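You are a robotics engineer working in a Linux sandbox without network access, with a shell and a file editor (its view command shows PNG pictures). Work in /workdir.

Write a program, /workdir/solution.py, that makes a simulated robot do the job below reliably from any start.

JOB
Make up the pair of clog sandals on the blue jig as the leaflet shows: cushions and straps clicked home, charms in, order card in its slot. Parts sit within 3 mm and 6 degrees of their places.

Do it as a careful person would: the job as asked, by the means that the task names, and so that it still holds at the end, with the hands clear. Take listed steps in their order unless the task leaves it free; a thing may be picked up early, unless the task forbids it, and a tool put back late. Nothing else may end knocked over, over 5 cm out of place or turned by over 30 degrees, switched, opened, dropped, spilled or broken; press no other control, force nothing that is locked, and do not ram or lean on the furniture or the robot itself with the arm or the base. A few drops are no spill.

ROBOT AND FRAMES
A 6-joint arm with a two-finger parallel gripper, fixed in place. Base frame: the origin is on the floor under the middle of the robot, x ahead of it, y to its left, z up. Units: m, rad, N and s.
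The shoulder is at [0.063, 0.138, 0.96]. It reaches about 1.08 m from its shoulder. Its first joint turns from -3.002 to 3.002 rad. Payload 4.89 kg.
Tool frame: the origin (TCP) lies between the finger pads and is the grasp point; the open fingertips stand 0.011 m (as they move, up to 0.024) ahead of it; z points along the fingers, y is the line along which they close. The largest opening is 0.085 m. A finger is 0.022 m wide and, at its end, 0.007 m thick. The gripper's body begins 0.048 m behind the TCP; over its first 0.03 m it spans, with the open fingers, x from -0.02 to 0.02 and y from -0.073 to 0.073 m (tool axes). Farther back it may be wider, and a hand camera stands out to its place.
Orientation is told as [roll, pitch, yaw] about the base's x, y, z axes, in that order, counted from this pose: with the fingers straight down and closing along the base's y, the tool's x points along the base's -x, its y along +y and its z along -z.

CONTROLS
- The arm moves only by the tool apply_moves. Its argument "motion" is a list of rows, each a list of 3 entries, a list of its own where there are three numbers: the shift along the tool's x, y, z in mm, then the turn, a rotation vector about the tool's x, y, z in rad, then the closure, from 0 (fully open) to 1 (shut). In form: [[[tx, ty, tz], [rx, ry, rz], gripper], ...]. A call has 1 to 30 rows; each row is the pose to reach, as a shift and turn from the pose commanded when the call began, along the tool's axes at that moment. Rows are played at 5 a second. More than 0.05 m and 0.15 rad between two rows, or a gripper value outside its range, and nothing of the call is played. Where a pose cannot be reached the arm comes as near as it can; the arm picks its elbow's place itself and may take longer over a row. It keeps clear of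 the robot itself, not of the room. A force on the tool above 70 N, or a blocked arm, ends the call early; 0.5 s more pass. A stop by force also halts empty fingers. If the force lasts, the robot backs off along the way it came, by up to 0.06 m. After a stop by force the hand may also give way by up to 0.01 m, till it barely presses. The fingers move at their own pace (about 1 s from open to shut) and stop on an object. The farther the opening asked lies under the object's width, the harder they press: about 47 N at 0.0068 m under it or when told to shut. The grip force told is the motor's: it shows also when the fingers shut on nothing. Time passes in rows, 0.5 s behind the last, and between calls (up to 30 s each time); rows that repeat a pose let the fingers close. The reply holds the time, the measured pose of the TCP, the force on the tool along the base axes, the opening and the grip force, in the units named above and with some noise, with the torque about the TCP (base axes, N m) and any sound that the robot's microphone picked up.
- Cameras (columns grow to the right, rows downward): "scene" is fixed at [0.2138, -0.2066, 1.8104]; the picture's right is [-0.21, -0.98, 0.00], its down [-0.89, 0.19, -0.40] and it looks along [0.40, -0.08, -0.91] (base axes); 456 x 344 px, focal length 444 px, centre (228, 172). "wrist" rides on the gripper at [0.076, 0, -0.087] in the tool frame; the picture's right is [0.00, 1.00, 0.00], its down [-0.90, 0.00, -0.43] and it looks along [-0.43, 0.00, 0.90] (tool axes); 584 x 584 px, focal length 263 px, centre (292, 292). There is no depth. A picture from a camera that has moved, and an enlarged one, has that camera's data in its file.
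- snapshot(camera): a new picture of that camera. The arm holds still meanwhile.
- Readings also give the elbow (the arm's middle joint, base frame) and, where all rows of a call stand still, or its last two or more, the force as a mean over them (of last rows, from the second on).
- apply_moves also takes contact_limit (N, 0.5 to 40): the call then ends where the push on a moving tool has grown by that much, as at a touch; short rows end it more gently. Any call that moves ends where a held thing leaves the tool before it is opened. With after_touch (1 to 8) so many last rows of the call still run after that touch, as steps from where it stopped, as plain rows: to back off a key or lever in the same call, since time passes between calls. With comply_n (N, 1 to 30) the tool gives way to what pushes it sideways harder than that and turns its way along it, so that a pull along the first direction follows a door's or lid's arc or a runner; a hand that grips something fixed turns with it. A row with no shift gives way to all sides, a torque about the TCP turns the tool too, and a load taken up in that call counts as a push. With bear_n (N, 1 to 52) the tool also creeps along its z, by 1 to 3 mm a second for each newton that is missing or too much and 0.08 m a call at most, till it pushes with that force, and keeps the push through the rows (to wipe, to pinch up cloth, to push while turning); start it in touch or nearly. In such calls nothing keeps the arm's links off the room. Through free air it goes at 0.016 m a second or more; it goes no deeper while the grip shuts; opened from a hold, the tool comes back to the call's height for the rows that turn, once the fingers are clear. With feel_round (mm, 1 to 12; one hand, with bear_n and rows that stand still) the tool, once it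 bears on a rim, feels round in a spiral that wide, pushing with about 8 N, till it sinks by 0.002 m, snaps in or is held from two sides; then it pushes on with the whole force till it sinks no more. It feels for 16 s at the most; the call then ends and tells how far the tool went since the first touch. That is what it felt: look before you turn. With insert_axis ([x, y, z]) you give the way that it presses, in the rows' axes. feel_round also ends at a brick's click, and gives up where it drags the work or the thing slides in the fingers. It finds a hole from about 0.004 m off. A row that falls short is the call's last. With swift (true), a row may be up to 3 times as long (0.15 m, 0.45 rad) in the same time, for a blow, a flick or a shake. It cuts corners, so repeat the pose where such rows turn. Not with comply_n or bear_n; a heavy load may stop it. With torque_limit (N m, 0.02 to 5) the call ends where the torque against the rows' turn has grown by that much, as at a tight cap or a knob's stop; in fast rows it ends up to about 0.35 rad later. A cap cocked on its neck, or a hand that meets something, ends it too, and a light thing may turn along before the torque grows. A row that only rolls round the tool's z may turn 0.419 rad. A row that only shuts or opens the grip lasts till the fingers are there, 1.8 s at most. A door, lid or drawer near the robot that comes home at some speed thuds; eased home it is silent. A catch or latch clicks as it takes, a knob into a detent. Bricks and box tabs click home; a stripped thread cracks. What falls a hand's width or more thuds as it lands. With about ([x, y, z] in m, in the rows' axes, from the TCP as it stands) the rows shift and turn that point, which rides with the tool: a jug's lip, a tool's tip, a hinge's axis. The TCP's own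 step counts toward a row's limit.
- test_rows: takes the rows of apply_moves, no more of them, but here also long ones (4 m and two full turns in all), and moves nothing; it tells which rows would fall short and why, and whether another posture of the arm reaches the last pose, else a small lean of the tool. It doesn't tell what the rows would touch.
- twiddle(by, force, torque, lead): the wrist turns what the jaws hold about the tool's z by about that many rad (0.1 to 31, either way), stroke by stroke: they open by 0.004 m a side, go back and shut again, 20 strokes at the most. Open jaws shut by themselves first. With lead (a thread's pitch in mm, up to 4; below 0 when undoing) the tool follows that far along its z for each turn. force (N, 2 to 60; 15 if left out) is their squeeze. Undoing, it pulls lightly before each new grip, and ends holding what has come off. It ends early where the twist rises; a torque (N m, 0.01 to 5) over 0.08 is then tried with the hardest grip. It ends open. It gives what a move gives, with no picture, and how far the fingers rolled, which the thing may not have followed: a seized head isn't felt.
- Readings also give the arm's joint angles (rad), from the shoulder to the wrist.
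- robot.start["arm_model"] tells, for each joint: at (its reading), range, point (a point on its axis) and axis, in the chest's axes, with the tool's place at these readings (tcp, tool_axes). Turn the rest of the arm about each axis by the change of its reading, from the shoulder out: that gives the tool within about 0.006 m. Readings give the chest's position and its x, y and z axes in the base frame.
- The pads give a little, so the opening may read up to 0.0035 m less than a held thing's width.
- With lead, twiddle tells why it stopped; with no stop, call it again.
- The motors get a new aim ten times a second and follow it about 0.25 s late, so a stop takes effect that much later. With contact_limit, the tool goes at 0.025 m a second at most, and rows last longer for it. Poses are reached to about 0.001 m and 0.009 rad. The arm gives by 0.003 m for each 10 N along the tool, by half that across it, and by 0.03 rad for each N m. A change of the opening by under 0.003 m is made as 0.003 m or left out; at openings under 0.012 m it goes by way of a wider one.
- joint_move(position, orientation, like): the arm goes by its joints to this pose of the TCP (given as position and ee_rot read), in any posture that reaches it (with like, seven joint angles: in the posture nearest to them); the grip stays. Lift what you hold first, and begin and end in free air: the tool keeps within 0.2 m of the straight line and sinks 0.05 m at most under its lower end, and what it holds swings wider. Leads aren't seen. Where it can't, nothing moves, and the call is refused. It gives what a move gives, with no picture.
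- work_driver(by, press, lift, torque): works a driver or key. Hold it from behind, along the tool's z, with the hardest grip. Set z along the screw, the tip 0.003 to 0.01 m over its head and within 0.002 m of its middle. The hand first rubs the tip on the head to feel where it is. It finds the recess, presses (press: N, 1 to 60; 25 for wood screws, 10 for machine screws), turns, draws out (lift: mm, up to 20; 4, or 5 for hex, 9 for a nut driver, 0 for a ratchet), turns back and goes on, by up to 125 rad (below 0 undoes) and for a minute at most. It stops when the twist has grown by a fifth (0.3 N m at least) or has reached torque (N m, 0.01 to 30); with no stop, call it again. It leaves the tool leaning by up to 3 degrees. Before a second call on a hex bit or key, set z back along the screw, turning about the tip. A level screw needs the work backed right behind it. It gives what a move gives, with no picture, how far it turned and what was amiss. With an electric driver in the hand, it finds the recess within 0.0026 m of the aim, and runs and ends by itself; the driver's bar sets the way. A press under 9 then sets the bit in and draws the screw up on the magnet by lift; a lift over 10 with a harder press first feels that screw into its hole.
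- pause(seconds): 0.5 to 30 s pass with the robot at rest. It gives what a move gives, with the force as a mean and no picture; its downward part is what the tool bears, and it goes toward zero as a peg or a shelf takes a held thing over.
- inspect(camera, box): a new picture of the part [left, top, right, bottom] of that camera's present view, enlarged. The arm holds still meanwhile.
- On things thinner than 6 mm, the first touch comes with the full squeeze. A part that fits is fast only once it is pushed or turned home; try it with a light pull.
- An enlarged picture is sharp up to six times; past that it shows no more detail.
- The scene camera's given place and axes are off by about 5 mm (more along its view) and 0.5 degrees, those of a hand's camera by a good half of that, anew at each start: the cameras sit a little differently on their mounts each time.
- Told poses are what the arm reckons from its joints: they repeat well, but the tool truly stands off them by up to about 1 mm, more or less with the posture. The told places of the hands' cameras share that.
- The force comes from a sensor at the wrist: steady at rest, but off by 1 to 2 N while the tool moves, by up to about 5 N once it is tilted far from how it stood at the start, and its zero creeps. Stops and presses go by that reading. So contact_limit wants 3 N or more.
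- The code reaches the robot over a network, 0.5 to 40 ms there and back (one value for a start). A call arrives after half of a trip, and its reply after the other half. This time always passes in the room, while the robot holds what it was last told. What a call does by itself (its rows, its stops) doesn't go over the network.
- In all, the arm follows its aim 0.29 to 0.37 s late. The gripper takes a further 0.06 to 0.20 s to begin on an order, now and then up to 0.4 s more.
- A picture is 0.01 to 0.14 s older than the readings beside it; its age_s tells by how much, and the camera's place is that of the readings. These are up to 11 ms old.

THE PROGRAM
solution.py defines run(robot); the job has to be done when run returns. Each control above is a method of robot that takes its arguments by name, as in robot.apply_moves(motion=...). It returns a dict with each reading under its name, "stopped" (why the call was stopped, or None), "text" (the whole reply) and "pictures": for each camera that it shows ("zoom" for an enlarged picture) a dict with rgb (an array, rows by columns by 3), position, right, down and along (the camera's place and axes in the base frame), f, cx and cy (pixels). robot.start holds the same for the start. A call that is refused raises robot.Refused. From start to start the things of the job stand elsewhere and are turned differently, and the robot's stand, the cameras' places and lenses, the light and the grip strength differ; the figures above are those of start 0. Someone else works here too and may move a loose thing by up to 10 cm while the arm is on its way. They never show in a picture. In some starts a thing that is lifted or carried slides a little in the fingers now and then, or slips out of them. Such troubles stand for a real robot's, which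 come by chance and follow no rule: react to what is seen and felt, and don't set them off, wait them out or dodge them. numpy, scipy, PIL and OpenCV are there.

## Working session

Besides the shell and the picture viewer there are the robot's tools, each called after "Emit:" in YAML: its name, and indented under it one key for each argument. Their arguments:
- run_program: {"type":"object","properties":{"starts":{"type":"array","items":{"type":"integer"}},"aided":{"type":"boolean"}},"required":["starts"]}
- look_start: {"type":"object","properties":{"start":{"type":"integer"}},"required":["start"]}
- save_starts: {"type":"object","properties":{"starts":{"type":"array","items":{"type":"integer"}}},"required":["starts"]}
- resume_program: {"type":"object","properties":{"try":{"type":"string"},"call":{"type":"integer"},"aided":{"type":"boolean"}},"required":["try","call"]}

Start 0 reads:
time_s: 0.0
position: [0.6238, 0.1206, 1.0401]
ee_rot: [0.0, 0.0, -0.001]
ft_force: [0.0, 0.0, 0.0]
moment: [0.0, 0.0, 0.0]
grip_width: 0.0852
grasp_force: 0.0
joint angles: [-0.023, 0.19, 0.0, 1.625, 1.817, 1.571, -0.023]
elbow: [0.1409, 0.0051, 1.3769]
chest position: [0.0001, -0.0, 0.96]
chest axes: [[1.0, -0.0002, 0.0], [0.0002, 1.0, 0.0], [0.0, 0.0, 1.0]]
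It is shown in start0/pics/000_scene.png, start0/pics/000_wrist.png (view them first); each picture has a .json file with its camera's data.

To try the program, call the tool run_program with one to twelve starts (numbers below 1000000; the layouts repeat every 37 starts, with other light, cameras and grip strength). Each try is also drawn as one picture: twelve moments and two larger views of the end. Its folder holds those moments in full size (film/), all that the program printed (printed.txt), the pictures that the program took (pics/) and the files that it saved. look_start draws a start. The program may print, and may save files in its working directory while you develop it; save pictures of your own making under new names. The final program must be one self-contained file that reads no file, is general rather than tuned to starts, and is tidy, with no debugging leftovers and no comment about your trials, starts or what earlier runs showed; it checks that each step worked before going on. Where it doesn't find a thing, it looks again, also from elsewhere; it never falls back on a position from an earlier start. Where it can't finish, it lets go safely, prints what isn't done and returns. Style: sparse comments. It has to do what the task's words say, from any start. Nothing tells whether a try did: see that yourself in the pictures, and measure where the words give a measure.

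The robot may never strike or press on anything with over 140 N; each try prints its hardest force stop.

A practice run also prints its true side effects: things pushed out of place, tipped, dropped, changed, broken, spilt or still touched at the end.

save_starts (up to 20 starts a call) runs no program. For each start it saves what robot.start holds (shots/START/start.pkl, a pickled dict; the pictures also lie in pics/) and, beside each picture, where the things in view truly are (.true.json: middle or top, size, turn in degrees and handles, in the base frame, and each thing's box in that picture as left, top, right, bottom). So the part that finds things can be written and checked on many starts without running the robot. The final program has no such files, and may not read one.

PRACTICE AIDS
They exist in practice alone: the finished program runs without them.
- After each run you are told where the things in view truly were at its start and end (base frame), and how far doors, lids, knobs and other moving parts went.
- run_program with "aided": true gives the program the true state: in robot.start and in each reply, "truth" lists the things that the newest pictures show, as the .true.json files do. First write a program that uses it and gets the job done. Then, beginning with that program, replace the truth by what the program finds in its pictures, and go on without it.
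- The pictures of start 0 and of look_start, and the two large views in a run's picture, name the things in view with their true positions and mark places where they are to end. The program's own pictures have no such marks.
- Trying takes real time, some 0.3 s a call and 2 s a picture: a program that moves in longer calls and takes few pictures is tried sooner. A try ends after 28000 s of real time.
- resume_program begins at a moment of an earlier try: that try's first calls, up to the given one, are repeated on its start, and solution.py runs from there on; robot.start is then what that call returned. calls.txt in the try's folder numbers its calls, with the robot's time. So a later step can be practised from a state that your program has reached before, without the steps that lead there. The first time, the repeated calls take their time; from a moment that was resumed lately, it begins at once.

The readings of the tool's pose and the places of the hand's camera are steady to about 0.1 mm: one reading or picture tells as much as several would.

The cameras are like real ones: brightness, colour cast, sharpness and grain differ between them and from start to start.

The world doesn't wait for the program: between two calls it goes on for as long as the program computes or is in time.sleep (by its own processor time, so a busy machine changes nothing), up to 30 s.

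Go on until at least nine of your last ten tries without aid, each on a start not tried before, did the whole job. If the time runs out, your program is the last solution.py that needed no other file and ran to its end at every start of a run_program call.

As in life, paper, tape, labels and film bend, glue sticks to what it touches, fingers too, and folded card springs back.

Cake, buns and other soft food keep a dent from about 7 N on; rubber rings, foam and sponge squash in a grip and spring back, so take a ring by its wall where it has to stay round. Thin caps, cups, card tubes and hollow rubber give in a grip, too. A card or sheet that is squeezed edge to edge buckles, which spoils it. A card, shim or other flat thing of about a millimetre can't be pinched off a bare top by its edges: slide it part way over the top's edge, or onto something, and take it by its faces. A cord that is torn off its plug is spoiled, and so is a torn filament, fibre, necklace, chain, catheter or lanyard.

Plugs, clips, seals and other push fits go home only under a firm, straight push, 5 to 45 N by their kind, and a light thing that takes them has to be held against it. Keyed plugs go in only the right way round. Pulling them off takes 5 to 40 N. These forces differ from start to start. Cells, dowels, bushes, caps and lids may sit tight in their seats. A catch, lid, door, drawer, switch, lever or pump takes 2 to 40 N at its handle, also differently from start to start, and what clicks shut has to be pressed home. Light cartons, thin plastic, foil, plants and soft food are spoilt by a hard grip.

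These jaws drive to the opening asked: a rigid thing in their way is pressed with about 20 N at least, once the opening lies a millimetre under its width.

```bash
cd /workdir; ls -laR . | head -50; cat start0/pics/*.json; nproc; free -g; python3 -V
```

```text
.:
total 16
drwxr-xr-x  4 agent agent 4096 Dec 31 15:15 .
drwxr-xr-x 22 root  root  4096 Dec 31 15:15 ..
drwxr-xr-x  2 agent agent 4096 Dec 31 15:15 pics
drwxr-xr-x  3 agent agent 4096 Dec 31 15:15 start0

./pics:
total 8
drwxr-xr-x 2 agent agent 4096 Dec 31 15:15 .
drwxr-xr-x 4 agent agent 4096 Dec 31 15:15 ..

./start0:
total 12
drwxr-xr-x 3 agent agent 4096 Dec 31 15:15 .
drwxr-xr-x 4 agent agent 4096 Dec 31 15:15 ..
drwxr-xr-x 2 agent agent 4096 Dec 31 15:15 pics

./start0/pics:
total 788
drwxr-xr-x 2 agent agent   4096 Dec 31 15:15 .
drwxr-xr-x 3 agent agent   4096 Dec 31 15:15 ..
-rw-r--r-- 1 agent agent    197 Jan  1  1970 000_scene.json
-rw-r--r-- 1 agent agent 265641 Jan  1  1970 000_scene.png
-rw-r--r-- 1 agent agent    193 Jan  1  1970 000_wrist.json
-rw-r--r-- 1 agent agent 523664 Jan  1  1970 000_wrist.png
{"position": [0.2138, -0.2066, 1.8104], "right": [-0.2078, -0.9782, 0.0], "down": [-0.8944, 0.19, -0.4049], "along": [0.396, -0.0841, -0.9144], "f": 444.3, "cx": 228.0, "cy": 172.0, "age_s": 0.048}{"position": [0.5474, 0.1216, 1.1257], "right": [0.0014, 1.0, 0.001], "down": [0.9021, -0.0017, 0.4315], "along": [0.4315, 0.0003, -0.9021], "f": 263.3, "cx": 292.0, "cy": 292.0, "age_s": 0.04}2
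               total        used        free      shared  buff/cache   available
Mem:               3           0           3           0           0           3
Swap:              0           0           0
Python 3.13.15
```

View /workdir/start0/pics/000_scene.png

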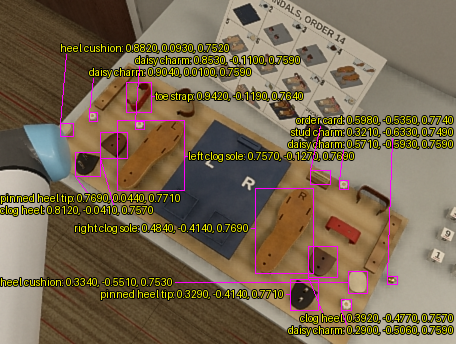

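View /workdir/start0/pics/000_wrist.png

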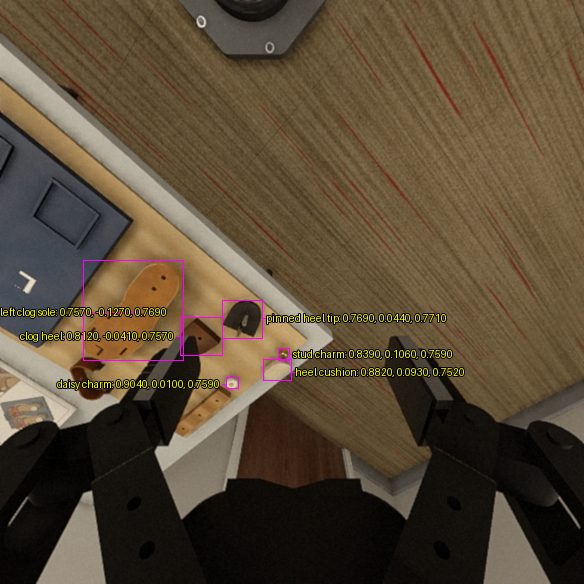

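Emit:
save_starts:
  starts: [0,1,2,3,4,5,6,7,8,9,10,11,12,13,14,15,16,17,18,19]

```text
shots/0: start.pkl, pics/000_scene.true.json, pics/000_wrist.true.json
shots/1: start.pkl, pics/000_scene.true.json, pics/000_wrist.true.json
shots/2: start.pkl, pics/000_scene.true.json, pics/000_wrist.true.json
shots/3: start.pkl, pics/000_scene.true.json, pics/000_wrist.true.json
shots/4: start.pkl, pics/000_scene.true.json, pics/000_wrist.true.json
shots/5: start.pkl, pics/000_scene.true.json, pics/000_wrist.true.json
shots/6: start.pkl, pics/000_scene.true.json, pics/000_wrist.true.json
shots/7: start.pkl, pics/000_scene.true.json, pics/000_wrist.true.json
shots/8: start.pkl, pics/000_scene.true.json, pics/000_wrist.true.json
shots/9: start.pkl, pics/000_scene.true.json, pics/000_wrist.true.json
shots/10: start.pkl, pics/000_scene.true.json, pics/000_wrist.true.json
shots/11: start.pkl, pics/000_scene.true.json, pics/000_wrist.true.json
shots/12: start.pkl, pics/000_scene.true.json, pics/000_wrist.true.json
shots/13: start.pkl, pics/000_scene.true.json, pics/000_wrist.true.json
shots/14: start.pkl, pics/000_scene.true.json, pics/000_wrist.true.json
shots/15: start.pkl, pics/000_scene.true.json, pics/000_wrist.true.json
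shots/16: start.pkl, pics/000_scene.true.json, pics/000_wrist.true.json
shots/17: start.pkl, pics/000_scene.true.json, pics/000_wrist.true.json
shots/18: start.pkl, pics/000_scene.true.json, pics/000_wrist.true.json
shots/19: start.pkl, pics/000_scene.true.json, pics/000_wrist.true.json
```

Emit:
look_start:
  start: 1

```text
time_s: 0.0
position: [0.6215, -0.0661, 1.0473]
ee_rot: [0.0, 0.0, 0.0]
ft_force: [0.0, 0.0, 0.0]
moment: [0.0, 0.0, 0.0]
grip_width: 0.085
grasp_force: 0.1
joint angles: [-0.356, 0.161, 0.0, 1.642, 1.803, 1.571, -0.356]
elbow: [0.1262, -0.0169, 1.3801]
chest position: [0.0001, -0.0, 0.96]
chest axes: [[1.0, 0.0, 0.0], [0.0, 1.0, 0.0], [0.0, 0.0, 1.0]]
pictures: runs/002_start1/pics/000_scene.png, runs/002_start1/pics/000_wrist.png
```

```bash
cd /workdir; cat shots/0/pics/000_scene.true.json; echo; python3 -c "
import pickle
d=pickle.load(open('shots/0/start.pkl','rb'))
for k,v in d.items():
    if k!='pictures': print(k,v)
print(d['pictures'].keys())
"; ls -R shots/0 runs
```

```text
{"time_s": 0.0, "things": [{"name": "pinned heel tip", "centre": [0.769, 0.044, 0.771], "size": [0.058, 0.056, 0.045], "yaw": -27.0, "tilt": 0, "foot_top_z": [0.749, 0.794], "box": [75, 152, 100, 176]}, {"name": "clog heel", "centre": [0.812, -0.041, 0.757], "size": [0.058, 0.056, 0.016], "yaw": 130.0, "tilt": 0, "foot_top_z": [0.749, 0.765], "box": [100, 132, 127, 158]}, {"name": "left clog sole", "centre": [0.757, -0.127, 0.769], "size": [0.237, 0.08, 0.04], "yaw": -45.0, "tilt": 0, "foot_top_z": [0.749, 0.789], "box": [117, 120, 184, 190]}, {"name": "daisy charm", "centre": [0.904, 0.01, 0.759], "size": [0.021, 0.021, 0.02], "yaw": -153.0, "tilt": 0, "foot_top_z": [0.749, 0.768], "box": [89, 112, 97, 121]}, {"name": "daisy charm", "centre": [0.853, -0.11, 0.759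], "size": [0.021, 0.021, 0.02], "yaw": -14.0, "tilt": 0, "foot_top_z": [0.749, 0.768], "box": [135, 121, 144, 129]}, {"name": "stud charm", "centre": [0.839, 0.106, 0.759], "size": [0.018, 0.018, 0.021], "yaw": -138.0, "tilt": 0, "foot_top_z": [0.749, 0.77]}, {"name": "pinned heel tip", "centre": [0.329, -0.414, 0.771], "size": [0.058, 0.056, 0.045], "yaw": -45.0, "tilt": 0, "foot_top_z": [0.749, 0.794], "box": [290, 279, 318, 310]}, {"name": "clog heel", "centre": [0.392, -0.477, 0.757], "size": [0.058, 0.056, 0.016], "yaw": -45.0, "tilt": 0, "foot_top_z": [0.749, 0.765], "box": [308, 246, 337, 277]}, {"name": "right clog sole", "centre": [0.484, -0.414, 0.769], "size": [0.237, 0.08, 0.04], "yaw": -45.0, "tilt": 0, "foot_top_z": [0.749, 0.789], "box": [255, 188, 313, 273]}, {"name": "daisy charm", "centre": [0.29, -0.506, 0.759], "size": [0.021, 0.021, 0.02], "yaw": 131.0, "tilt": 0, "foot_top_z": [0.749, 0.768], "box": [341, 299, 351, 310]}, {"name": "daisy charm", "centre": [0.571, -0.593, 0.759], "size": [0.021, 0.021, 0.02], "yaw": 121.0, "tilt": 0, "foot_top_z": [0.749, 0.768], "box": [339, 180, 348, 189]}, {"name": "stud charm", "centre": [0.321, -0.633, 0.749], "size": [0.018, 0.018, 0.021], "yaw": -23.0, "tilt": 90, "foot_top_z": [0.739, 0.759], "box": [387, 276, 397, 284]}, {"name": "order card", "centre": [0.598, -0.535, 0.774], "size": [0.05, 0.002, 0.045], "yaw": -135.0, "tilt": 3, "foot_top_z": [0.752, 0.797], "box": [310, 170, 330, 184]}, {"name": "heel cushion", "centre": [0.882, 0.093, 0.752], "size": [0.05, 0.042, 0.009], "yaw": 134.0, "tilt": 22, "foot_top_z": [0.74, 0.764], "box": [60, 123, 73, 136]}, {"name": "heel cushion", "centre": [0.334, -0.551, 0.753], "size": [0.05, 0.042, 0.009], "yaw": 161.0, "tilt": 0, "foot_top_z": [0.749, 0.758], "box":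 [348, 271, 367, 293]}, {"name": "toe strap", "centre": [0.942, -0.119, 0.764], "size": [0.03, 0.082, 0.04], "yaw": -125.0, "tilt": 90, "foot_top_z": [0.749, 0.779], "box": [126, 82, 151, 112]}]}
stopped None
text time_s: 0.0
position: [0.6238, 0.1206, 1.0401]
ee_rot: [0.0, 0.0, -0.001]
ft_force: [0.0, 0.0, 0.0]
moment: [0.0, 0.0, 0.0]
grip_width: 0.0852
grasp_force: 0.0
joint angles: [-0.023, 0.19, 0.0, 1.625, 1.817, 1.571, -0.023]
elbow: [0.1409, 0.0051, 1.3769]
chest position: [0.0001, -0.0, 0.96]
chest axes: [[1.0, -0.0002, 0.0], [0.0002, 1.0, 0.0], [0.0, 0.0, 1.0]]
time_s 0.0
position [0.6238, 0.1206, 1.0401]
ee_rot [0.0, 0.0, -0.001]
ft_force [0.0, 0.0, 0.0]
moment [0.0, 0.0, 0.0]
grip_width 0.0852
grasp_force 0.0
joint angles [-0.023, 0.19, 0.0, 1.625, 1.817, 1.571, -0.023]
elbow [0.1409, 0.0051, 1.3769]
chest position [0.0001, -0.0, 0.96]
chest axes [[1.0, -0.0002, 0.0], [0.0002, 1.0, 0.0], [0.0, 0.0, 1.0]]
arm_model {'at': [-0.02339, 0.19059, 0.0, 1.62543, 1.81619, 1.57132, -0.02269], 'range': [[-2.96706, 2.96706], [-1.65806, 1.95477], [0.0, 0.0], [0.03491, 2.86234], [-1.15192, 4.76475], [-2.96706, 2.96706], [-3.05433, 3.05433]], 'point': [[0.06, 0.0, 0.0], [0.0632, 0.138, 0.0], [0.0632, 0.138, 0.0], [0.1407, 0.0051, 0.4173], [0.5209, -0.0038, 0.3221], [0.5238, 0.1232, 0.3221], [0.6238, 0.1208, 0.2221]], 'axis': [[0.0, 0.0, 1.0], [0.0234, 0.9997, 0.0], [0.0, 0.0, 0.0], [0.0234, 0.9997, 0.0], [-0.0234, -0.9997, 0.0], [-0.9997, 0.0234, -0.0001], [0.0001, -0.0005, -1.0]], 'slides': [False, False, False, False, False, False, False], 'tcp': [0.6238, 0.1208, 0.0801], 'tool_axes': [[-1.0, 0.0007, -0.0001], [0.0007, 1.0, -0.0005], [0.0001, -0.0005, -1.0]]}
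dict_keys(['scene', 'wrist'])
runs:
002_start1

runs/002_start1:
pics

runs/002_start1/pics:
000_scene.json
000_scene.png
000_wrist.json
000_wrist.png

shots/0:
pics
start.pkl

shots/0/pics:
000_scene.json
000_scene.png
000_scene.true.json
000_wrist.json
000_wrist.png
000_wrist.true.json
```

View /workdir/runs/002_start1/pics/000_scene.png

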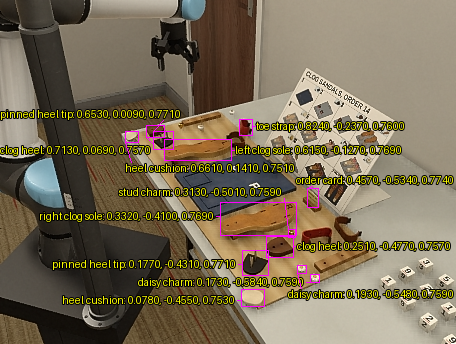

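```bash
cd /workdir; mkdir -p tmp; cat > tmp/mont.py <<'E'
import pickle, numpy as np, cv2, sys
ims=[]
for s in range(20):
    d=pickle.load(open(f'shots/{s}/start.pkl','rb'))
    im=d['pictures']['scene']['rgb'].copy()
    cv2.putText(im,str(s),(5,20),0,0.7,(255,255,0),2)
    ims.append(im)
    p=d['pictures']['scene']
    print(s,d['position'],d['ee_rot'],np.round(p['position'],2),np.round(p['along'],2),p['f'],im.shape, d['pictures']['wrist']['f'],d['pictures']['wrist']['rgb'].shape)
for k in range(2):
    sub=ims[k*9:k*9+9]
    M=np.vstack([np.hstack(sub[i*3:i*3+3]) for i in range(3)])
    cv2.imwrite(f'tmp/m{k}.png',M[...,::-1])
E
python3 tmp/mont.py
```

```text
0 [0.6238, 0.1206, 1.0401] [0.0, 0.0, -0.001] [ 0.21 -0.21  1.81] [ 0.4  -0.08 -0.91] 444.3 (344, 456, 3) 263.3 (584, 584, 3)
1 [0.6215, -0.0661, 1.0473] [0.0, 0.0, 0.0] [-0.62 -0.61  1.62] [ 0.78  0.24 -0.58] 472.6 (344, 456, 3) 263.3 (584, 584, 3)
2 [0.1659, -0.4855, 1.0161] [0.0, 0.0, 0.0] [ 0.24 -0.13  1.84] [ 0.34 -0.06 -0.94] 354.6 (344, 456, 3) 263.3 (584, 584, 3)
3 [0.4241, -0.2203, 1.0006] [-0.002, 0.0, 0.0] [ 0.26 -0.08  2.2 ] [ 0.27 -0.1  -0.96] 472.6 (344, 456, 3) 263.3 (584, 584, 3)
4 [0.4349, -0.287, 1.0241] [0.0, 0.0, 0.0] [ 0.18 -0.23  1.92] [ 0.22  0.03 -0.98] 380.7 (344, 456, 3) 263.3 (584, 584, 3)
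5 [0.502, -0.2851, 1.0933] [0.0, 0.0, -0.002] [0.56 0.36 1.55] [-0.03 -0.66 -0.76] 388.4 (344, 456, 3) 263.3 (584, 584, 3)
6 [0.5947, -0.2288, 1.0908] [-0.002, -0.002, 0.0] [0.35 0.49 1.47] [ 0.15 -0.75 -0.64] 403.5 (344, 456, 3) 263.3 (584, 584, 3)
7 [0.3753, -0.2445, 1.0314] [0.0, 0.0, 0.0] [ 0.14 -0.03  2.19] [ 0.32 -0.14 -0.94] 472.6 (344, 456, 3) 263.3 (584, 584, 3)
8 [0.3968, -0.4124, 1.0384] [0.0, 0.002, 0.0] [-0.15 -0.23  2.17] [ 0.38 -0.07 -0.92] 472.6 (344, 456, 3) 263.3 (584, 584, 3)
9 [0.5387, -0.1849, 1.0059] [0.0, -0.002, 0.0] [0.7  0.95 1.61] [-0.11 -0.8  -0.59] 472.6 (344, 456, 3) 263.3 (584, 584, 3)
10 [0.3186, -0.5384, 0.9921] [-0.002, 0.0, 0.0] [0.24 0.02 1.86] [ 0.27 -0.25 -0.93] 377.4 (344, 456, 3) 263.3 (584, 584, 3)
11 [0.3011, -0.4202, 1.0682] [0.0, 0.0, -0.002] [ 0.06 -0.39  2.22] [ 0.31  0.02 -0.95] 472.6 (344, 456, 3) 263.3 (584, 584, 3)
12 [0.256, -0.3754, 1.0715] [0.0, 0.0, 0.0] [0.42 0.08 1.86] [ 0.11 -0.22 -0.97] 367.8 (344, 456, 3) 263.3 (584, 584, 3)
13 [0.6226, -0.1725, 1.0282] [-0.002, 0.0, 0.0] [-0.   -0.07  2.23] [ 0.29 -0.15 -0.94] 472.6 (344, 456, 3) 263.3 (584, 584, 3)
14 [0.3611, -0.3647, 0.9869] [0.002, 0.0, 0.0] [0.6  0.11 1.82] [ 0.03 -0.31 -0.95] 308.7 (344, 456, 3) 263.3 (584, 584, 3)
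15 [0.2756, -0.3916, 1.0448] [0.0, 0.0, 0.0] [0.35 0.07 1.92] [ 0.14 -0.16 -0.98] 397.6 (344, 456, 3) 263.3 (584, 584, 3)
16 [0.2131, -0.5638, 1.0351] [0.0, 0.0, 0.0] [ 0.41 -0.11  1.91] [ 0.1  -0.16 -0.98] 377.6 (344, 456, 3) 263.3 (584, 584, 3)
17 [0.0877, -0.4883, 1.0803] [0.0, 0.002, 0.0] [0.22 0.05 1.84] [ 0.16 -0.28 -0.95] 364.7 (344, 456, 3) 263.3 (584, 584, 3)
18 [0.4769, -0.3385, 0.9988] [0.0, 0.0, 0.0] [0.86 0.45 1.61] [-0.18 -0.63 -0.76] 370.4 (344, 456, 3) 263.3 (584, 584, 3)
19 [0.4487, -0.101, 1.0608] [0.0, 0.0, 0.0] [ 0.42 -0.13  1.85] [ 0.14 -0.21 -0.97] 426.8 (344, 456, 3) 263.3 (584, 584, 3)
```

View /workdir/tmp/m0.png

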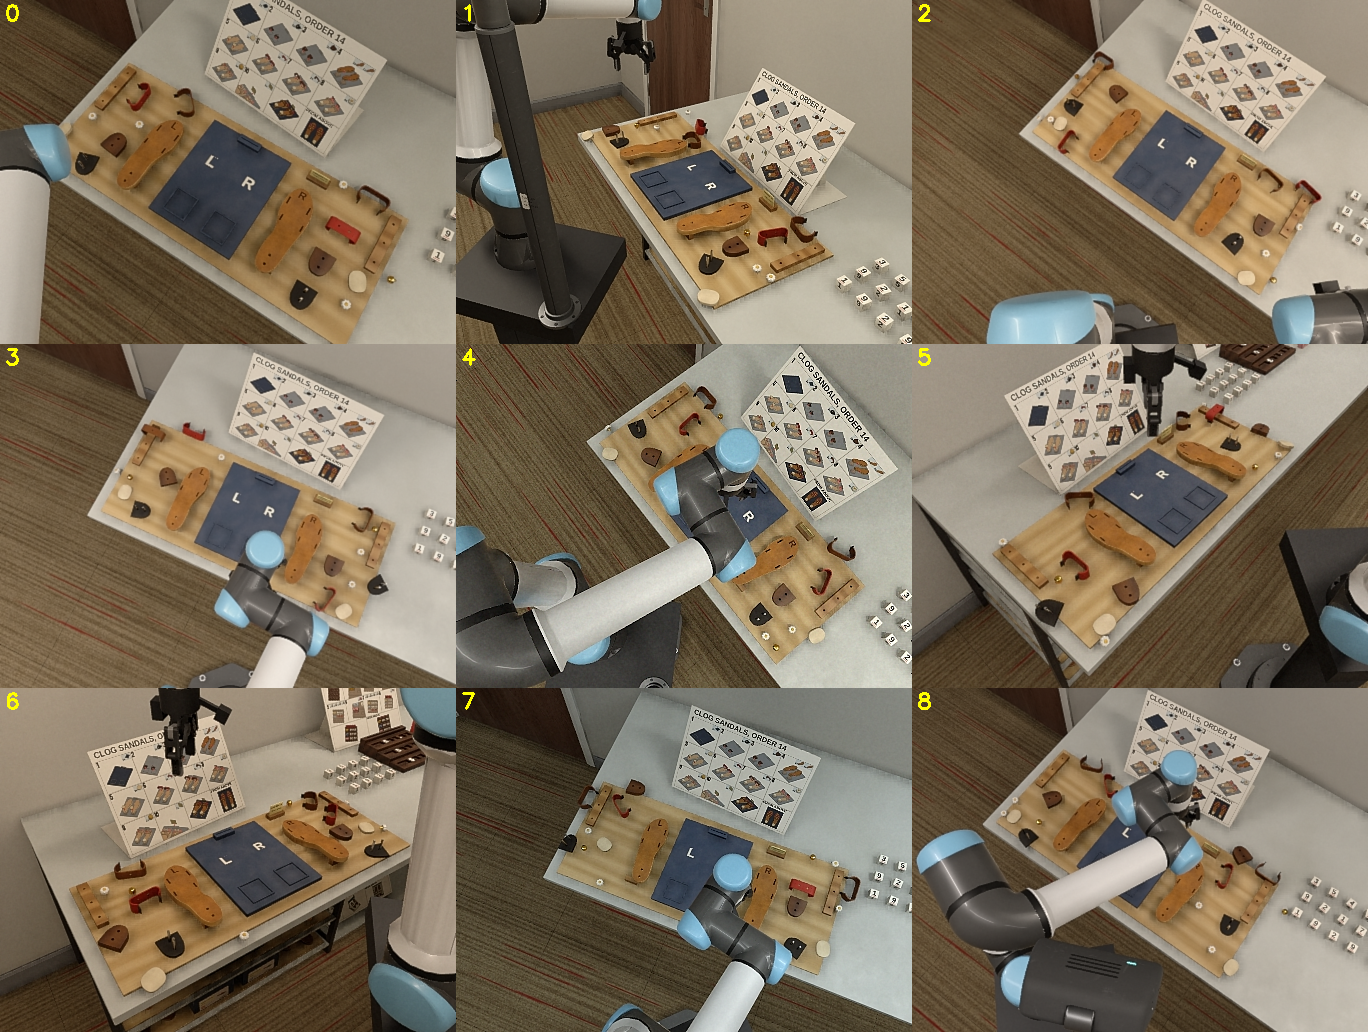

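```bash
cd /workdir; cat > tmp/tr.py <<'E'
import json,sys
for s in map(int,sys.argv[1:]):
    d=json.load(open(f'shots/{s}/pics/000_scene.true.json'))
    print('start',s)
    for t in d['things']:
        print('  ',{k:v for k,v in t.items() if k!='box'}.values())
E
python3 tmp/tr.py 1 2 3 5 6
```

```text
start 1
   dict_values(['pinned heel tip', [0.653, 0.009, 0.771], [0.058, 0.056, 0.045], 142.0, 0, [0.749, 0.794]])
   dict_values(['clog heel', [0.713, 0.069, 0.757], [0.058, 0.056, 0.016], 129.0, 0, [0.749, 0.765]])
   dict_values(['left clog sole', [0.615, -0.127, 0.769], [0.237, 0.08, 0.04], -45.0, 0, [0.749, 0.789]])
   dict_values(['daisy charm', [0.774, -0.081, 0.759], [0.021, 0.021, 0.02], 174.0, 0, [0.749, 0.768]])
   dict_values(['daisy charm', [0.941, -0.151, 0.75], [0.021, 0.021, 0.02], -36.0, 180, [0.74, 0.759]])
   dict_values(['stud charm', [0.766, -0.008, 0.759], [0.018, 0.018, 0.021], -117.0, 0, [0.749, 0.77]])
   dict_values(['pinned heel tip', [0.177, -0.431, 0.771], [0.058, 0.056, 0.045], -10.0, 0, [0.749, 0.794]])
   dict_values(['clog heel', [0.251, -0.477, 0.757], [0.058, 0.056, 0.016], -45.0, 0, [0.749, 0.765]])
   dict_values(['right clog sole', [0.332, -0.41, 0.769], [0.237, 0.08, 0.04], -45.0, 0, [0.749, 0.789]])
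   dict_values(['daisy charm', [0.173, -0.584, 0.759], [0.021, 0.021, 0.02], 163.0, 0, [0.749, 0.768]])
   dict_values(['daisy charm', [0.193, -0.548, 0.759], [0.021, 0.021, 0.02], -50.0, 0, [0.749, 0.768]])
   dict_values(['stud charm', [0.313, -0.501, 0.759], [0.018, 0.018, 0.021], 78.0, 0, [0.749, 0.77]])
   dict_values(['order card', [0.457, -0.534, 0.774], [0.05, 0.002, 0.045], -135.0, 3, [0.752, 0.797]])
   dict_values(['heel cushion', [0.661, 0.141, 0.751], [0.05, 0.042, 0.009], -136.0, 20, [0.74, 0.763]])
   dict_values(['heel cushion', [0.078, -0.455, 0.753], [0.05, 0.042, 0.009], 91.0, 0, [0.749, 0.758]])
   dict_values(['toe strap', [0.824, -0.237, 0.76], [0.03, 0.082, 0.04], -45.0, 76, [0.736, 0.784]])
start 2
   dict_values(['pinned heel tip', [0.893, 0.005, 0.771], [0.058, 0.056, 0.045], -132.0, 0, [0.749, 0.794]])
   dict_values(['clog heel', [0.921, -0.154, 0.757], [0.058, 0.056, 0.016], -146.0, 0, [0.749, 0.765]])
   dict_values(['left clog sole', [0.757, -0.127, 0.769], [0.237, 0.08, 0.04], -45.0, 0, [0.749, 0.789]])
   dict_values(['daisy charm', [0.849, 0.079, 0.759], [0.021, 0.021, 0.02], -53.0, 0, [0.749, 0.768]])
   dict_values(['pinned heel tip', [0.357, -0.436, 0.771], [0.058, 0.056, 0.045], 124.0, 0, [0.749, 0.794]])
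   dict_values(['clog heel', [0.389, -0.53, 0.757], [0.058, 0.056, 0.016], -42.0, 0, [0.749, 0.765]])
   dict_values(['right clog sole', [0.473, -0.41, 0.769], [0.237, 0.08, 0.04], -45.0, 0, [0.749, 0.789]])
   dict_values(['daisy charm', [0.373, -0.639, 0.757], [0.021, 0.021, 0.02], -43.0, 43, [0.742, 0.773]])
   dict_values(['daisy charm', [0.31, -0.518, 0.759], [0.021, 0.021, 0.02], 103.0, 0, [0.749, 0.768]])
   dict_values(['stud charm', [0.233, -0.523, 0.75], [0.018, 0.018, 0.021], -156.0, 0, [0.74, 0.761]])
   dict_values(['order card', [0.598, -0.534, 0.774], [0.05, 0.002, 0.045], -135.0, 3, [0.752, 0.797]])
   dict_values(['heel cushion', [0.832, 0.049, 0.753], [0.05, 0.042, 0.009], 149.0, 0, [0.749, 0.758]])
   dict_values(['heel cushion', [0.251, -0.445, 0.753], [0.05, 0.042, 0.009], 84.0, 0, [0.749, 0.758]])
   dict_values(['toe strap', [0.753, 0.026, 0.764], [0.03, 0.082, 0.04], 56.0, 90, [0.749, 0.779]])
   dict_values(['toe strap', [0.469, -0.693, 0.764], [0.03, 0.082, 0.04], -44.0, 90, [0.749, 0.779]])
   dict_values(['instep strap', [1.056, -0.121, 0.757], [0.024, 0.082, 0.05], 13.0, 93, [0.739, 0.775]])
start 3
   dict_values(['pinned heel tip', [0.773, 0.024, 0.771], [0.058, 0.056, 0.045], 58.0, 0, [0.749, 0.794]])
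   dict_values(['clog heel', [0.854, -0.091, 0.757], [0.058, 0.056, 0.016], 174.0, 0, [0.749, 0.765]])
   dict_values(['left clog sole', [0.757, -0.127, 0.769], [0.237, 0.08, 0.04], -45.0, 0, [0.749, 0.789]])
   dict_values(['daisy charm', [0.855, -0.279, 0.759], [0.021, 0.021, 0.02], 130.0, 0, [0.749, 0.768]])
   dict_values(['pinned heel tip', [0.288, -0.583, 0.769], [0.058, 0.056, 0.045], -83.0, 11, [0.74, 0.799]])
   dict_values(['clog heel', [0.392, -0.477, 0.757], [0.058, 0.056, 0.016], -45.0, 0, [0.749, 0.765]])
   dict_values(['right clog sole', [0.473, -0.41, 0.769], [0.237, 0.08, 0.04], -45.0, 0, [0.749, 0.789]])
   dict_values(['daisy charm', [0.404, -0.577, 0.759], [0.021, 0.021, 0.02], -154.0, 0, [0.749, 0.768]])
   dict_values(['daisy charm', [0.322, -0.508, 0.759], [0.021, 0.021, 0.02], 159.0, 0, [0.749, 0.768]])
   dict_values(['stud charm', [0.456, -0.65, 0.759], [0.018, 0.018, 0.021], -21.0, 0, [0.749, 0.77]])
   dict_values(['order card', [0.598, -0.534, 0.774], [0.05, 0.002, 0.045], -135.0, 3, [0.752, 0.797]])
   dict_values(['heel cushion', [0.851, 0.056, 0.753], [0.05, 0.042, 0.009], -39.0, 0, [0.749, 0.758]])
   dict_values(['heel cushion', [0.257, -0.453, 0.753], [0.05, 0.042, 0.009], -79.0, 0, [0.749, 0.758]])
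   dict_values(['toe strap', [0.979, -0.229, 0.758], [0.03, 0.082, 0.04], -45.0, 68, [0.736, 0.779]])
   dict_values(['toe strap', [0.313, -0.411, 0.764], [0.03, 0.082, 0.04], -161.0, 90, [0.749, 0.779]])
   dict_values(['instep strap', [1.008, -0.095, 0.774], [0.024, 0.082, 0.05], -47.0, 0, [0.749, 0.799]])
start 5
   dict_values(['pinned heel tip', [0.744, -0.043, 0.769], [0.058, 0.056, 0.045], 155.0, 17, [0.737, 0.801]])
   dict_values(['clog heel', [0.559, -0.081, 0.757], [0.058, 0.056, 0.016], -67.0, 0, [0.749, 0.765]])
   dict_values(['left clog sole', [0.58, -0.233, 0.769], [0.237, 0.08, 0.04], -45.0, 0, [0.749, 0.789]])
   dict_values(['daisy charm', [0.614, 0.028, 0.748], [0.021, 0.021, 0.02], -22.0, 43, [0.733, 0.764]])
   dict_values(['daisy charm', [0.871, -0.236, 0.759], [0.021, 0.021, 0.02], -137.0, 0, [0.749, 0.768]])
   dict_values(['stud charm', [0.722, -0.121, 0.759], [0.018, 0.018, 0.021], -17.0, 0, [0.749, 0.77]])
   dict_values(['pinned heel tip', [0.212, -0.6, 0.771], [0.058, 0.056, 0.045], -35.0, 0, [0.749, 0.794]])
   dict_values(['clog heel', [0.098, -0.676, 0.754], [0.058, 0.056, 0.016], 57.0, 12, [0.739, 0.769]])
   dict_values(['right clog sole', [0.297, -0.516, 0.769], [0.237, 0.08, 0.04], -45.0, 0, [0.749, 0.789]])
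   dict_values(['daisy charm', [0.081, -0.537, 0.759], [0.021, 0.021, 0.02], 37.0, 0, [0.749, 0.768]])
   dict_values(['stud charm', [0.166, -0.486, 0.759], [0.018, 0.018, 0.021], 104.0, 0, [0.749, 0.77]])
   dict_values(['order card', [0.421, -0.641, 0.774], [0.05, 0.002, 0.045], -135.0, 3, [0.752, 0.797]])
   dict_values(['heel cushion', [0.613, -0.007, 0.753], [0.05, 0.042, 0.009], -140.0, 0, [0.749, 0.758]])
   dict_values(['heel cushion', [0.036, -0.597, 0.753], [0.05, 0.042, 0.009], 8.0, 21, [0.737, 0.769]])
   dict_values(['toe strap', [0.687, -0.154, 0.764], [0.03, 0.082, 0.04], -130.0, 90, [0.749, 0.779]])
   dict_values(['toe strap', [0.244, -0.747, 0.769], [0.03, 0.082, 0.04], -40.0, 0, [0.749, 0.789]])
start 6
   dict_values(['pinned heel tip', [0.583, -0.018, 0.771], [0.058, 0.056, 0.045], -45.0, 0, [0.749, 0.794]])
   dict_values(['clog heel', [0.711, -0.013, 0.757], [0.058, 0.056, 0.016], 82.0, 0, [0.749, 0.765]])
   dict_values(['left clog sole', [0.58, -0.162, 0.769], [0.237, 0.08, 0.04], -45.0, 0, [0.749, 0.789]])
   dict_values(['daisy charm', [0.435, -0.079, 0.75], [0.021, 0.021, 0.02], 70.0, 0, [0.74, 0.759]])
   dict_values(['daisy charm', [0.797, -0.141, 0.759], [0.021, 0.021, 0.02], 68.0, 0, [0.749, 0.768]])
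   dict_values(['stud charm', [0.73, -0.154, 0.759], [0.018, 0.018, 0.021], -47.0, 0, [0.749, 0.77]])
   dict_values(['pinned heel tip', [0.127, -0.449, 0.771], [0.058, 0.056, 0.045], -157.0, 0, [0.749, 0.794]])
   dict_values(['clog heel', [0.215, -0.513, 0.757], [0.058, 0.056, 0.016], -45.0, 0, [0.749, 0.765]])
   dict_values(['right clog sole', [0.297, -0.446, 0.769], [0.237, 0.08, 0.04], -45.0, 0, [0.749, 0.789]])
   dict_values(['daisy charm', [0.098, -0.56, 0.759], [0.021, 0.021, 0.02], 100.0, 90, [0.745, 0.774]])
   dict_values(['order card', [0.421, -0.57, 0.774], [0.05, 0.002, 0.045], -135.0, 3, [0.752, 0.797]])
   dict_values(['heel cushion', [0.596, 0.07, 0.753], [0.05, 0.042, 0.009], 59.0, 23, [0.738, 0.767]])
   dict_values(['heel cushion', [0.145, -0.558, 0.753], [0.05, 0.042, 0.009], -68.0, 0, [0.749, 0.758]])
   dict_values(['toe strap', [0.681, -0.126, 0.764], [0.03, 0.082, 0.04], -32.0, 90, [0.749, 0.779]])
   dict_values(['toe strap', [0.255, -0.595, 0.764], [0.03, 0.082, 0.04], -178.0, 90, [0.749, 0.779]])
   dict_values(['instep strap', [0.766, -0.231, 0.761], [0.024, 0.082, 0.05], 158.0, 90, [0.749, 0.773]])
```

```bash
cd /workdir; mkdir -p dev; cat > dev/base.py <<'E'
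import numpy as np, cv2, pickle
from scipy.spatial.transform import Rotation as Rot
R0=np.diag([-1.,1.,-1.])
def rpy2R(e): return Rot.from_euler('xyz',e).as_matrix()@R0
def R2rpy(R): return Rot.from_matrix(R@R0).as_euler('xyz')
def Rz(a): return Rot.from_euler('z',a).as_matrix()
def Ry(a): return Rot.from_euler('y',a).as_matrix()
def Rx(a): return Rot.from_euler('x',a).as_matrix()
class Arm:
    def __init__(s,robot):
        s.r=robot; s.last=robot.start; s.g=0.0
        s.p=np.array(s.last['position']); s.R=rpy2R(s.last['ee_rot'])
    def upd(s,o):
        s.last=o; s.p=np.array(o['position']); s.R=rpy2R(o['ee_rot']); return o
    def go(s,p,R=None,g=None,step=0.04,**kw):
        R=s.R if R is None else R
        g=s.g if g is None else g
        p=np.array(p,float)
        while True:
            d=s.R.T@(p-s.p); w=Rot.from_matrix(s.R.T@R).as_rotvec()
            n=int(max(1,np.ceil(np.linalg.norm(d)/step),np.ceil(np.linalg.norm(w)/0.14)))
            rows=[[list(d*1000*i/n),list(w*i/n),g] for i in range(1,min(n,30)+1)]
            o=s.upd(s.r.apply_moves(motion=rows,**kw)); s.g=g
            if n<=30 or o['stopped']: return o
E
cat > dev/ex1.py <<'E'
def run(robot):
    a=Arm(robot)
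    W=Rz(-np.pi/4)
    J=np.array([0.615,-0.27,0])
    def P(u,v,z): return J+W@np.array([u,v,z])
    pics=[]
    def snap():
        o=robot.snapshot(camera='wrist'); pics.append(o['pictures']['wrist']); return o
    o=a.go(P(0,0,1.0),W@R0); print(o['text']); print(o.keys(), o['pictures'].keys())
    snap()
    o=a.go(P(0.1,0,0.93),W@Ry(-0.5)@R0); print(o['text'])
    o=snap(); print(o['text'])
    o=robot.inspect(camera='wrist',box=[100,100,484,400]); print(o['text']); print({k:(v if k!='rgb' else v.shape) for k,v in o['pictures']['zoom'].items()})
    a.go(P(0,0,1.0),W@R0)
    robot.inspect(camera='scene',box=[200,0,400,160])
E
cat dev/base.py dev/ex1.py > solution.py
```

```text
(no output)
```

Emit:
run_program:
  starts: [0]
  aided: true

```text
start 0: the program ran to its end; ended at 6 s after 7 calls; force stops 0; side effects: none; picture: runs/003_start0/film.png
truly, at the start (base frame, m): pinned heel tip middle [0.769, 0.044, 0.771], turned -27.0 degrees; clog heel middle [0.812, -0.041, 0.757], turned 130.0 degrees; left clog sole middle [0.757, -0.127, 0.769], turned -45.0 degrees; daisy charm middle [0.904, 0.01, 0.759], turned -153.0 degrees; daisy charm middle [0.853, -0.11, 0.759], turned -14.0 degrees; stud charm middle [0.839, 0.106, 0.759], turned -138.0 degrees; pinned heel tip middle [0.329, -0.414, 0.771], turned -45.0 degrees; clog heel middle [0.392, -0.477, 0.757], turned -45.0 degrees; right clog sole middle [0.484, -0.414, 0.769], turned -45.0 degrees; daisy charm middle [0.29, -0.506, 0.759], turned 131.0 degrees; daisy charm middle [0.571, -0.593, 0.759], turned 121.0 degrees; stud charm middle [0.321, -0.633, 0.749], turned -23.0 degrees; order card middle [0.598, -0.535, 0.774], turned -135.0 degrees; heel cushion middle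 [0.882, 0.093, 0.752], turned 134.0 degrees; heel cushion middle [0.334, -0.551, 0.753], turned 161.0 degrees; toe strap middle [0.942, -0.119, 0.764], turned -125.0 degrees
truly, at the end (base frame, m): pinned heel tip middle [0.769, 0.044, 0.771], turned -27.0 degrees; clog heel middle [0.812, -0.041, 0.757], turned 130.0 degrees; left clog sole middle [0.757, -0.127, 0.769], turned -45.0 degrees; daisy charm middle [0.904, 0.01, 0.759], turned -153.0 degrees; daisy charm middle [0.853, -0.11, 0.759], turned -14.0 degrees; stud charm middle [0.839, 0.106, 0.759], turned -138.0 degrees; pinned heel tip middle [0.329, -0.414, 0.771], turned -45.0 degrees; clog heel middle [0.392, -0.477, 0.757], turned -45.0 degrees; right clog sole middle [0.484, -0.414, 0.769], turned -45.0 degrees; daisy charm middle [0.29, -0.506, 0.759], turned 131.0 degrees; daisy charm middle [0.571, -0.593, 0.759], turned 121.0 degrees; stud charm middle [0.321, -0.633, 0.749], turned -23.0 degrees; order card middle [0.598, -0.535, 0.774], turned -135.0 degrees; heel cushion middle [0.882, 0.093, 0.752], turned 134.0 degrees; heel cushion middle [0.334, -0.551, 0.753], turned 161.0 degrees; toe strap middle [0.942, -0.119, 0.764], turned -125.0 degrees
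time_s: 2.7
position: [0.6151, -0.2701, 1.0]
ee_rot: [0.004, 0.007, -0.787]
ft_force: [0.4, -0.2, 0.1]
moment: [0.01, 0.09, 0.01]
grip_width: 0.0852
grasp_force: 0.1
joint angles: [-0.674, 0.314, 0.0, 1.573, 1.88, 1.567, 0.115]
elbow: [0.1668, -0.076, 1.3638]
joints allow a turn about the tool's z of: [2.793, -3.142]
chest position: [0.0001, -0.0, 0.96]
chest axes: [[1.0, -0.0001, 0.0], [0.0001, 1.0, 0.0], [0.0, 0.0, 1.0]]
dict_keys(['stopped', 'text', 'time_s', 'position', 'ee_rot', 'ft_force', 'moment', 'grip_width', 'grasp_force', 'joint angles', 'elbow', "joints allow a turn about the tool's z of", 'chest position', 'chest axes', 'truth', 'pictures']) dict_keys([])
time_s: 4.3
position: [0.6857, -0.3406, 0.9309]
ee_rot: [-0.004, -0.504, -0.783]
ft_force: [0.4, -0.1, -0.2]
moment: [-0.01, 0.07, -0.04]
grip_width: 0.0852
grasp_force: 0.0
joint angles: [-0.667, 0.469, 0.0, 1.775, 2.745, 1.63, 0.101]
elbow: [0.2148, -0.113, 1.339]
joints allow a turn about the tool's z of: [2.967, -3.142]
chest position: [0.0001, -0.0, 0.96]
chest axes: [[1.0, 0.0, 0.0], [0.0, 1.0, 0.0], [0.0, 0.0, 1.0]]
taken
1.52 times; it has an f, cx and cy of its own
{'position': array([ 0.609 , -0.263 ,  0.9687]), 'right': array([ 0.7072,  0.707 , -0.0009]), 'down': array([ 0.4118, -0.4109,  0.8134]), 'along': array([ 0.5748, -0.5756, -0.5818]), 'f': 400.4, 'cx': 292.0, 'cy': 355.9, 'age_s': 0.033, 'rgb': (584, 584, 3)}
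```

```bash
cd /workdir; ls -R runs/003_start0; cat runs/003_start0/calls.txt
```

```text
runs/003_start0:
calls.txt
film
film.png
pics
printed.txt
solution.py

runs/003_start0/film:
00_0s.png
01_0s.png
02_0s.png
03_6s.png
04_6s.png
05_6s.png
06_6s.png
07_6s.png
08_6s.png
09_6s.png
10_6s.png
11_6s.png

runs/003_start0/pics:
000_scene.json
000_scene.png
000_wrist.json
000_wrist.png
002_wrist.json
002_wrist.png
004_wrist.json
004_wrist.png
005_zoom.json
005_zoom.png
008_zoom.json
008_zoom.png
1 2.7 s apply_moves
2 2.7 s snapshot
3 4.3 s apply_moves
4 4.3 s snapshot
5 4.3 s inspect
6 5.9 s apply_moves
7 5.9 s inspect
```

View /workdir/runs/003_start0/film.png

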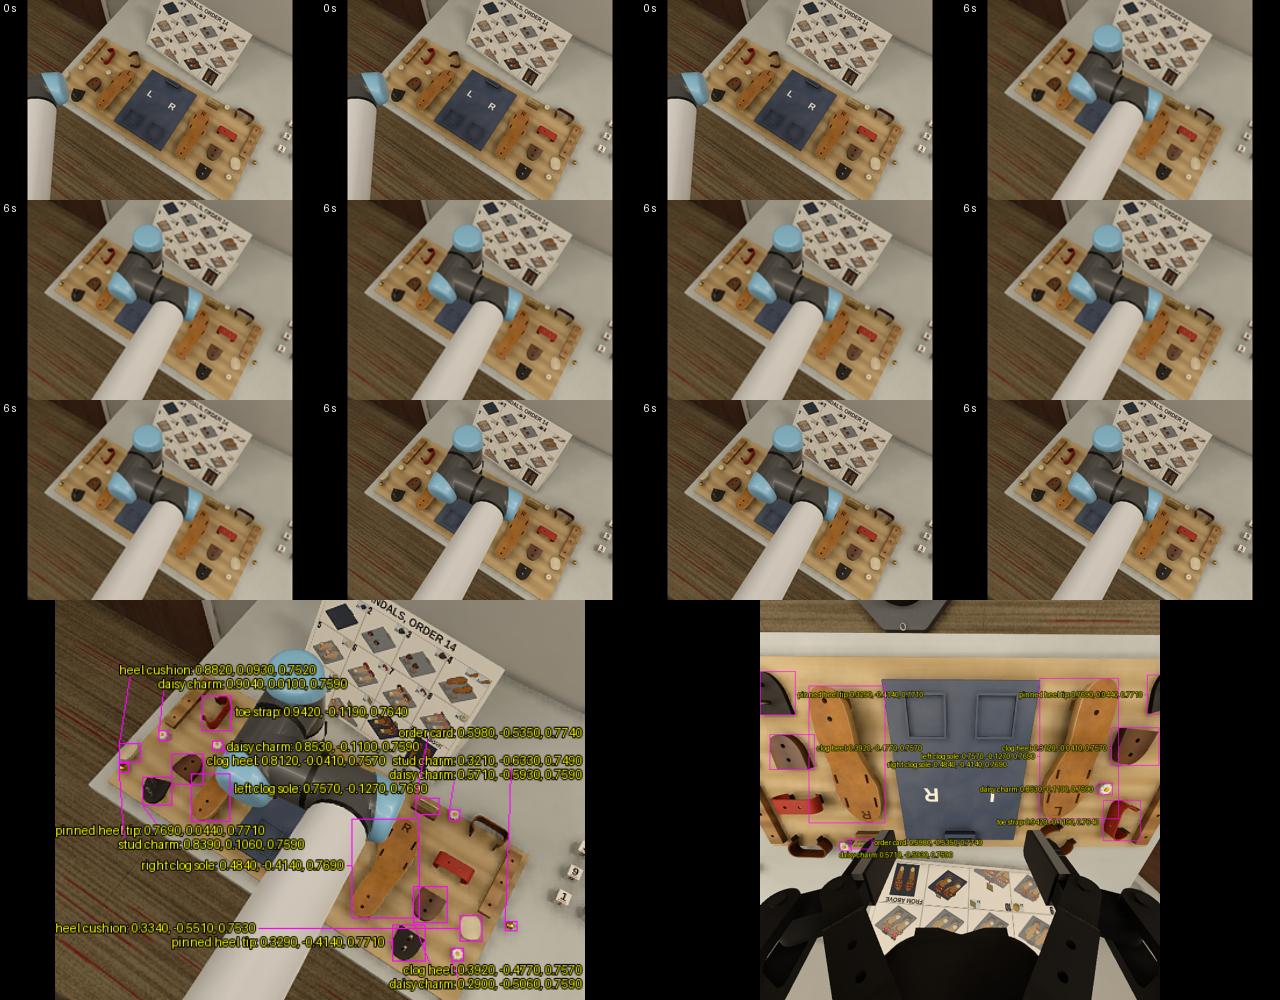

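View /workdir/runs/003_start0/pics/002_wrist.png

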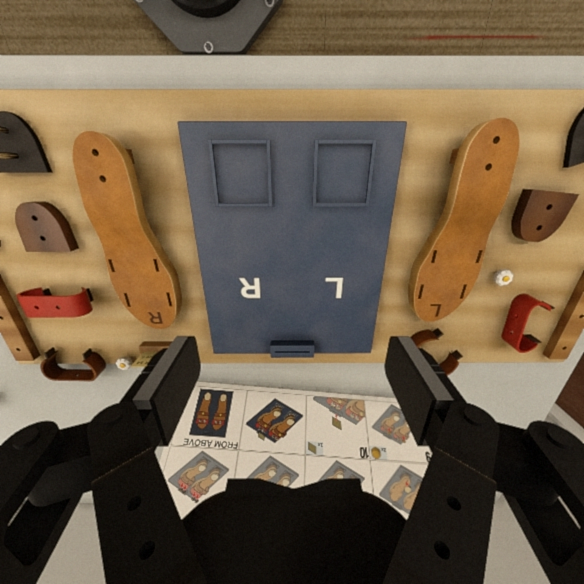

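View /workdir/runs/003_start0/pics/004_wrist.png

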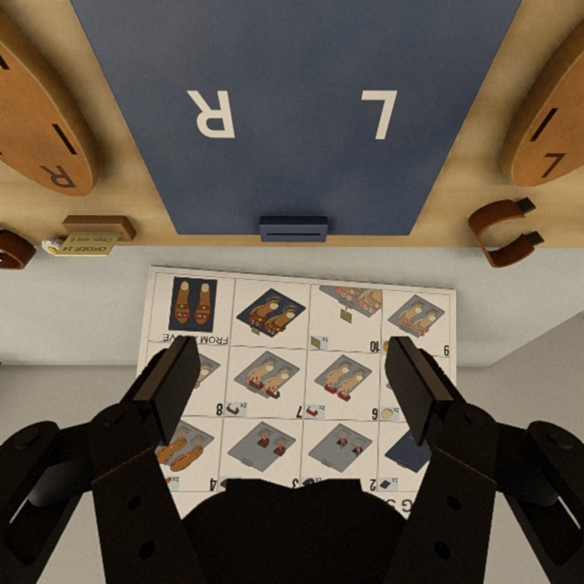

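```bash
cd /workdir; cat > dev/ex1.py <<'E'
def run(robot):
    a=Arm(robot)
    W=Rz(-np.pi/4)
    J=np.array([0.615,-0.27,0])
    def P(u,v,z): return J+W@np.array([u,v,z])
    o=a.go(P(0,0,1.0),W@R0)
    o=a.go(P(0.15,0,1.02),W@Ry(-1.0)@R0); print(o['text'])
    o=robot.snapshot(camera='wrist')
    for r in range(3):
        for c in range(4):
            x=130+c*80; y=100+r*80
            robot.inspect(camera='wrist',box=[x,y,x+100,y+100])
E
cat dev/base.py dev/ex1.py > solution.py
```

```text
(no output)
```

Emit:
run_program:
  starts: [0]

```text
start 0: the program ran to its end; ended at 5 s after 15 calls; force stops 0; side effects: none; picture: runs/004_start0/film.png
truly, at the start (base frame, m): pinned heel tip middle [0.769, 0.044, 0.771], turned -27.0 degrees; clog heel middle [0.812, -0.041, 0.757], turned 130.0 degrees; left clog sole middle [0.757, -0.127, 0.769], turned -45.0 degrees; daisy charm middle [0.904, 0.01, 0.759], turned -153.0 degrees; daisy charm middle [0.853, -0.11, 0.759], turned -14.0 degrees; stud charm middle [0.839, 0.106, 0.759], turned -138.0 degrees; pinned heel tip middle [0.329, -0.414, 0.771], turned -45.0 degrees; clog heel middle [0.392, -0.477, 0.757], turned -45.0 degrees; right clog sole middle [0.484, -0.414, 0.769], turned -45.0 degrees; daisy charm middle [0.29, -0.506, 0.759], turned 131.0 degrees; daisy charm middle [0.571, -0.593, 0.759], turned 121.0 degrees; stud charm middle [0.321, -0.633, 0.749], turned -23.0 degrees; order card middle [0.598, -0.535, 0.774], turned -135.0 degrees; heel cushion middle [0.882, 0.093, 0.752], turned 134.0 degrees; heel cushion middle [0.334, -0.551, 0.753], turned 161.0 degrees; toe strap middle [0.942, -0.119, 0.764], turned -125.0 degrees
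truly, at the end (base frame, m): pinned heel tip middle [0.769, 0.044, 0.771], turned -27.0 degrees; clog heel middle [0.812, -0.041, 0.757], turned 130.0 degrees; left clog sole middle [0.757, -0.127, 0.769], turned -45.0 degrees; daisy charm middle [0.904, 0.01, 0.759], turned -153.0 degrees; daisy charm middle [0.853, -0.11, 0.759], turned -14.0 degrees; stud charm middle [0.839, 0.106, 0.759], turned -138.0 degrees; pinned heel tip middle [0.329, -0.414, 0.771], turned -45.0 degrees; clog heel middle [0.392, -0.477, 0.757], turned -45.0 degrees; right clog sole middle [0.484, -0.414, 0.769], turned -45.0 degrees; daisy charm middle [0.29, -0.506, 0.759], turned 131.0 degrees; daisy charm middle [0.571, -0.593, 0.759], turned 121.0 degrees; stud charm middle [0.321, -0.633, 0.749], turned -23.0 degrees; order card middle [0.598, -0.535, 0.774], turned -135.0 degrees; heel cushion middle [0.882, 0.093, 0.752], turned 134.0 degrees; heel cushion middle [0.334, -0.551, 0.753], turned 161.0 degrees; toe strap middle [0.942, -0.119, 0.764], turned -125.0 degrees
time_s: 5.2
position: [0.7204, -0.3754, 1.0208]
ee_rot: [0.007, -1.004, -0.789]
ft_force: [0.5, 0.1, -1.1]
moment: [-0.09, 0.01, -0.08]
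grip_width: 0.0852
grasp_force: 0.0
joint angles: [-0.661, 0.506, 0.0, 1.806, 3.314, 1.67, 0.068]
elbow: [0.2271, -0.1208, 1.3319]
joints allow a turn about the tool's z of: [2.967, -3.142]
chest position: [0.0001, -0.0, 0.96]
chest axes: [[1.0, 0.0, 0.0], [0.0, 1.0, 0.0], [0.0, 0.0, 1.0]]
```

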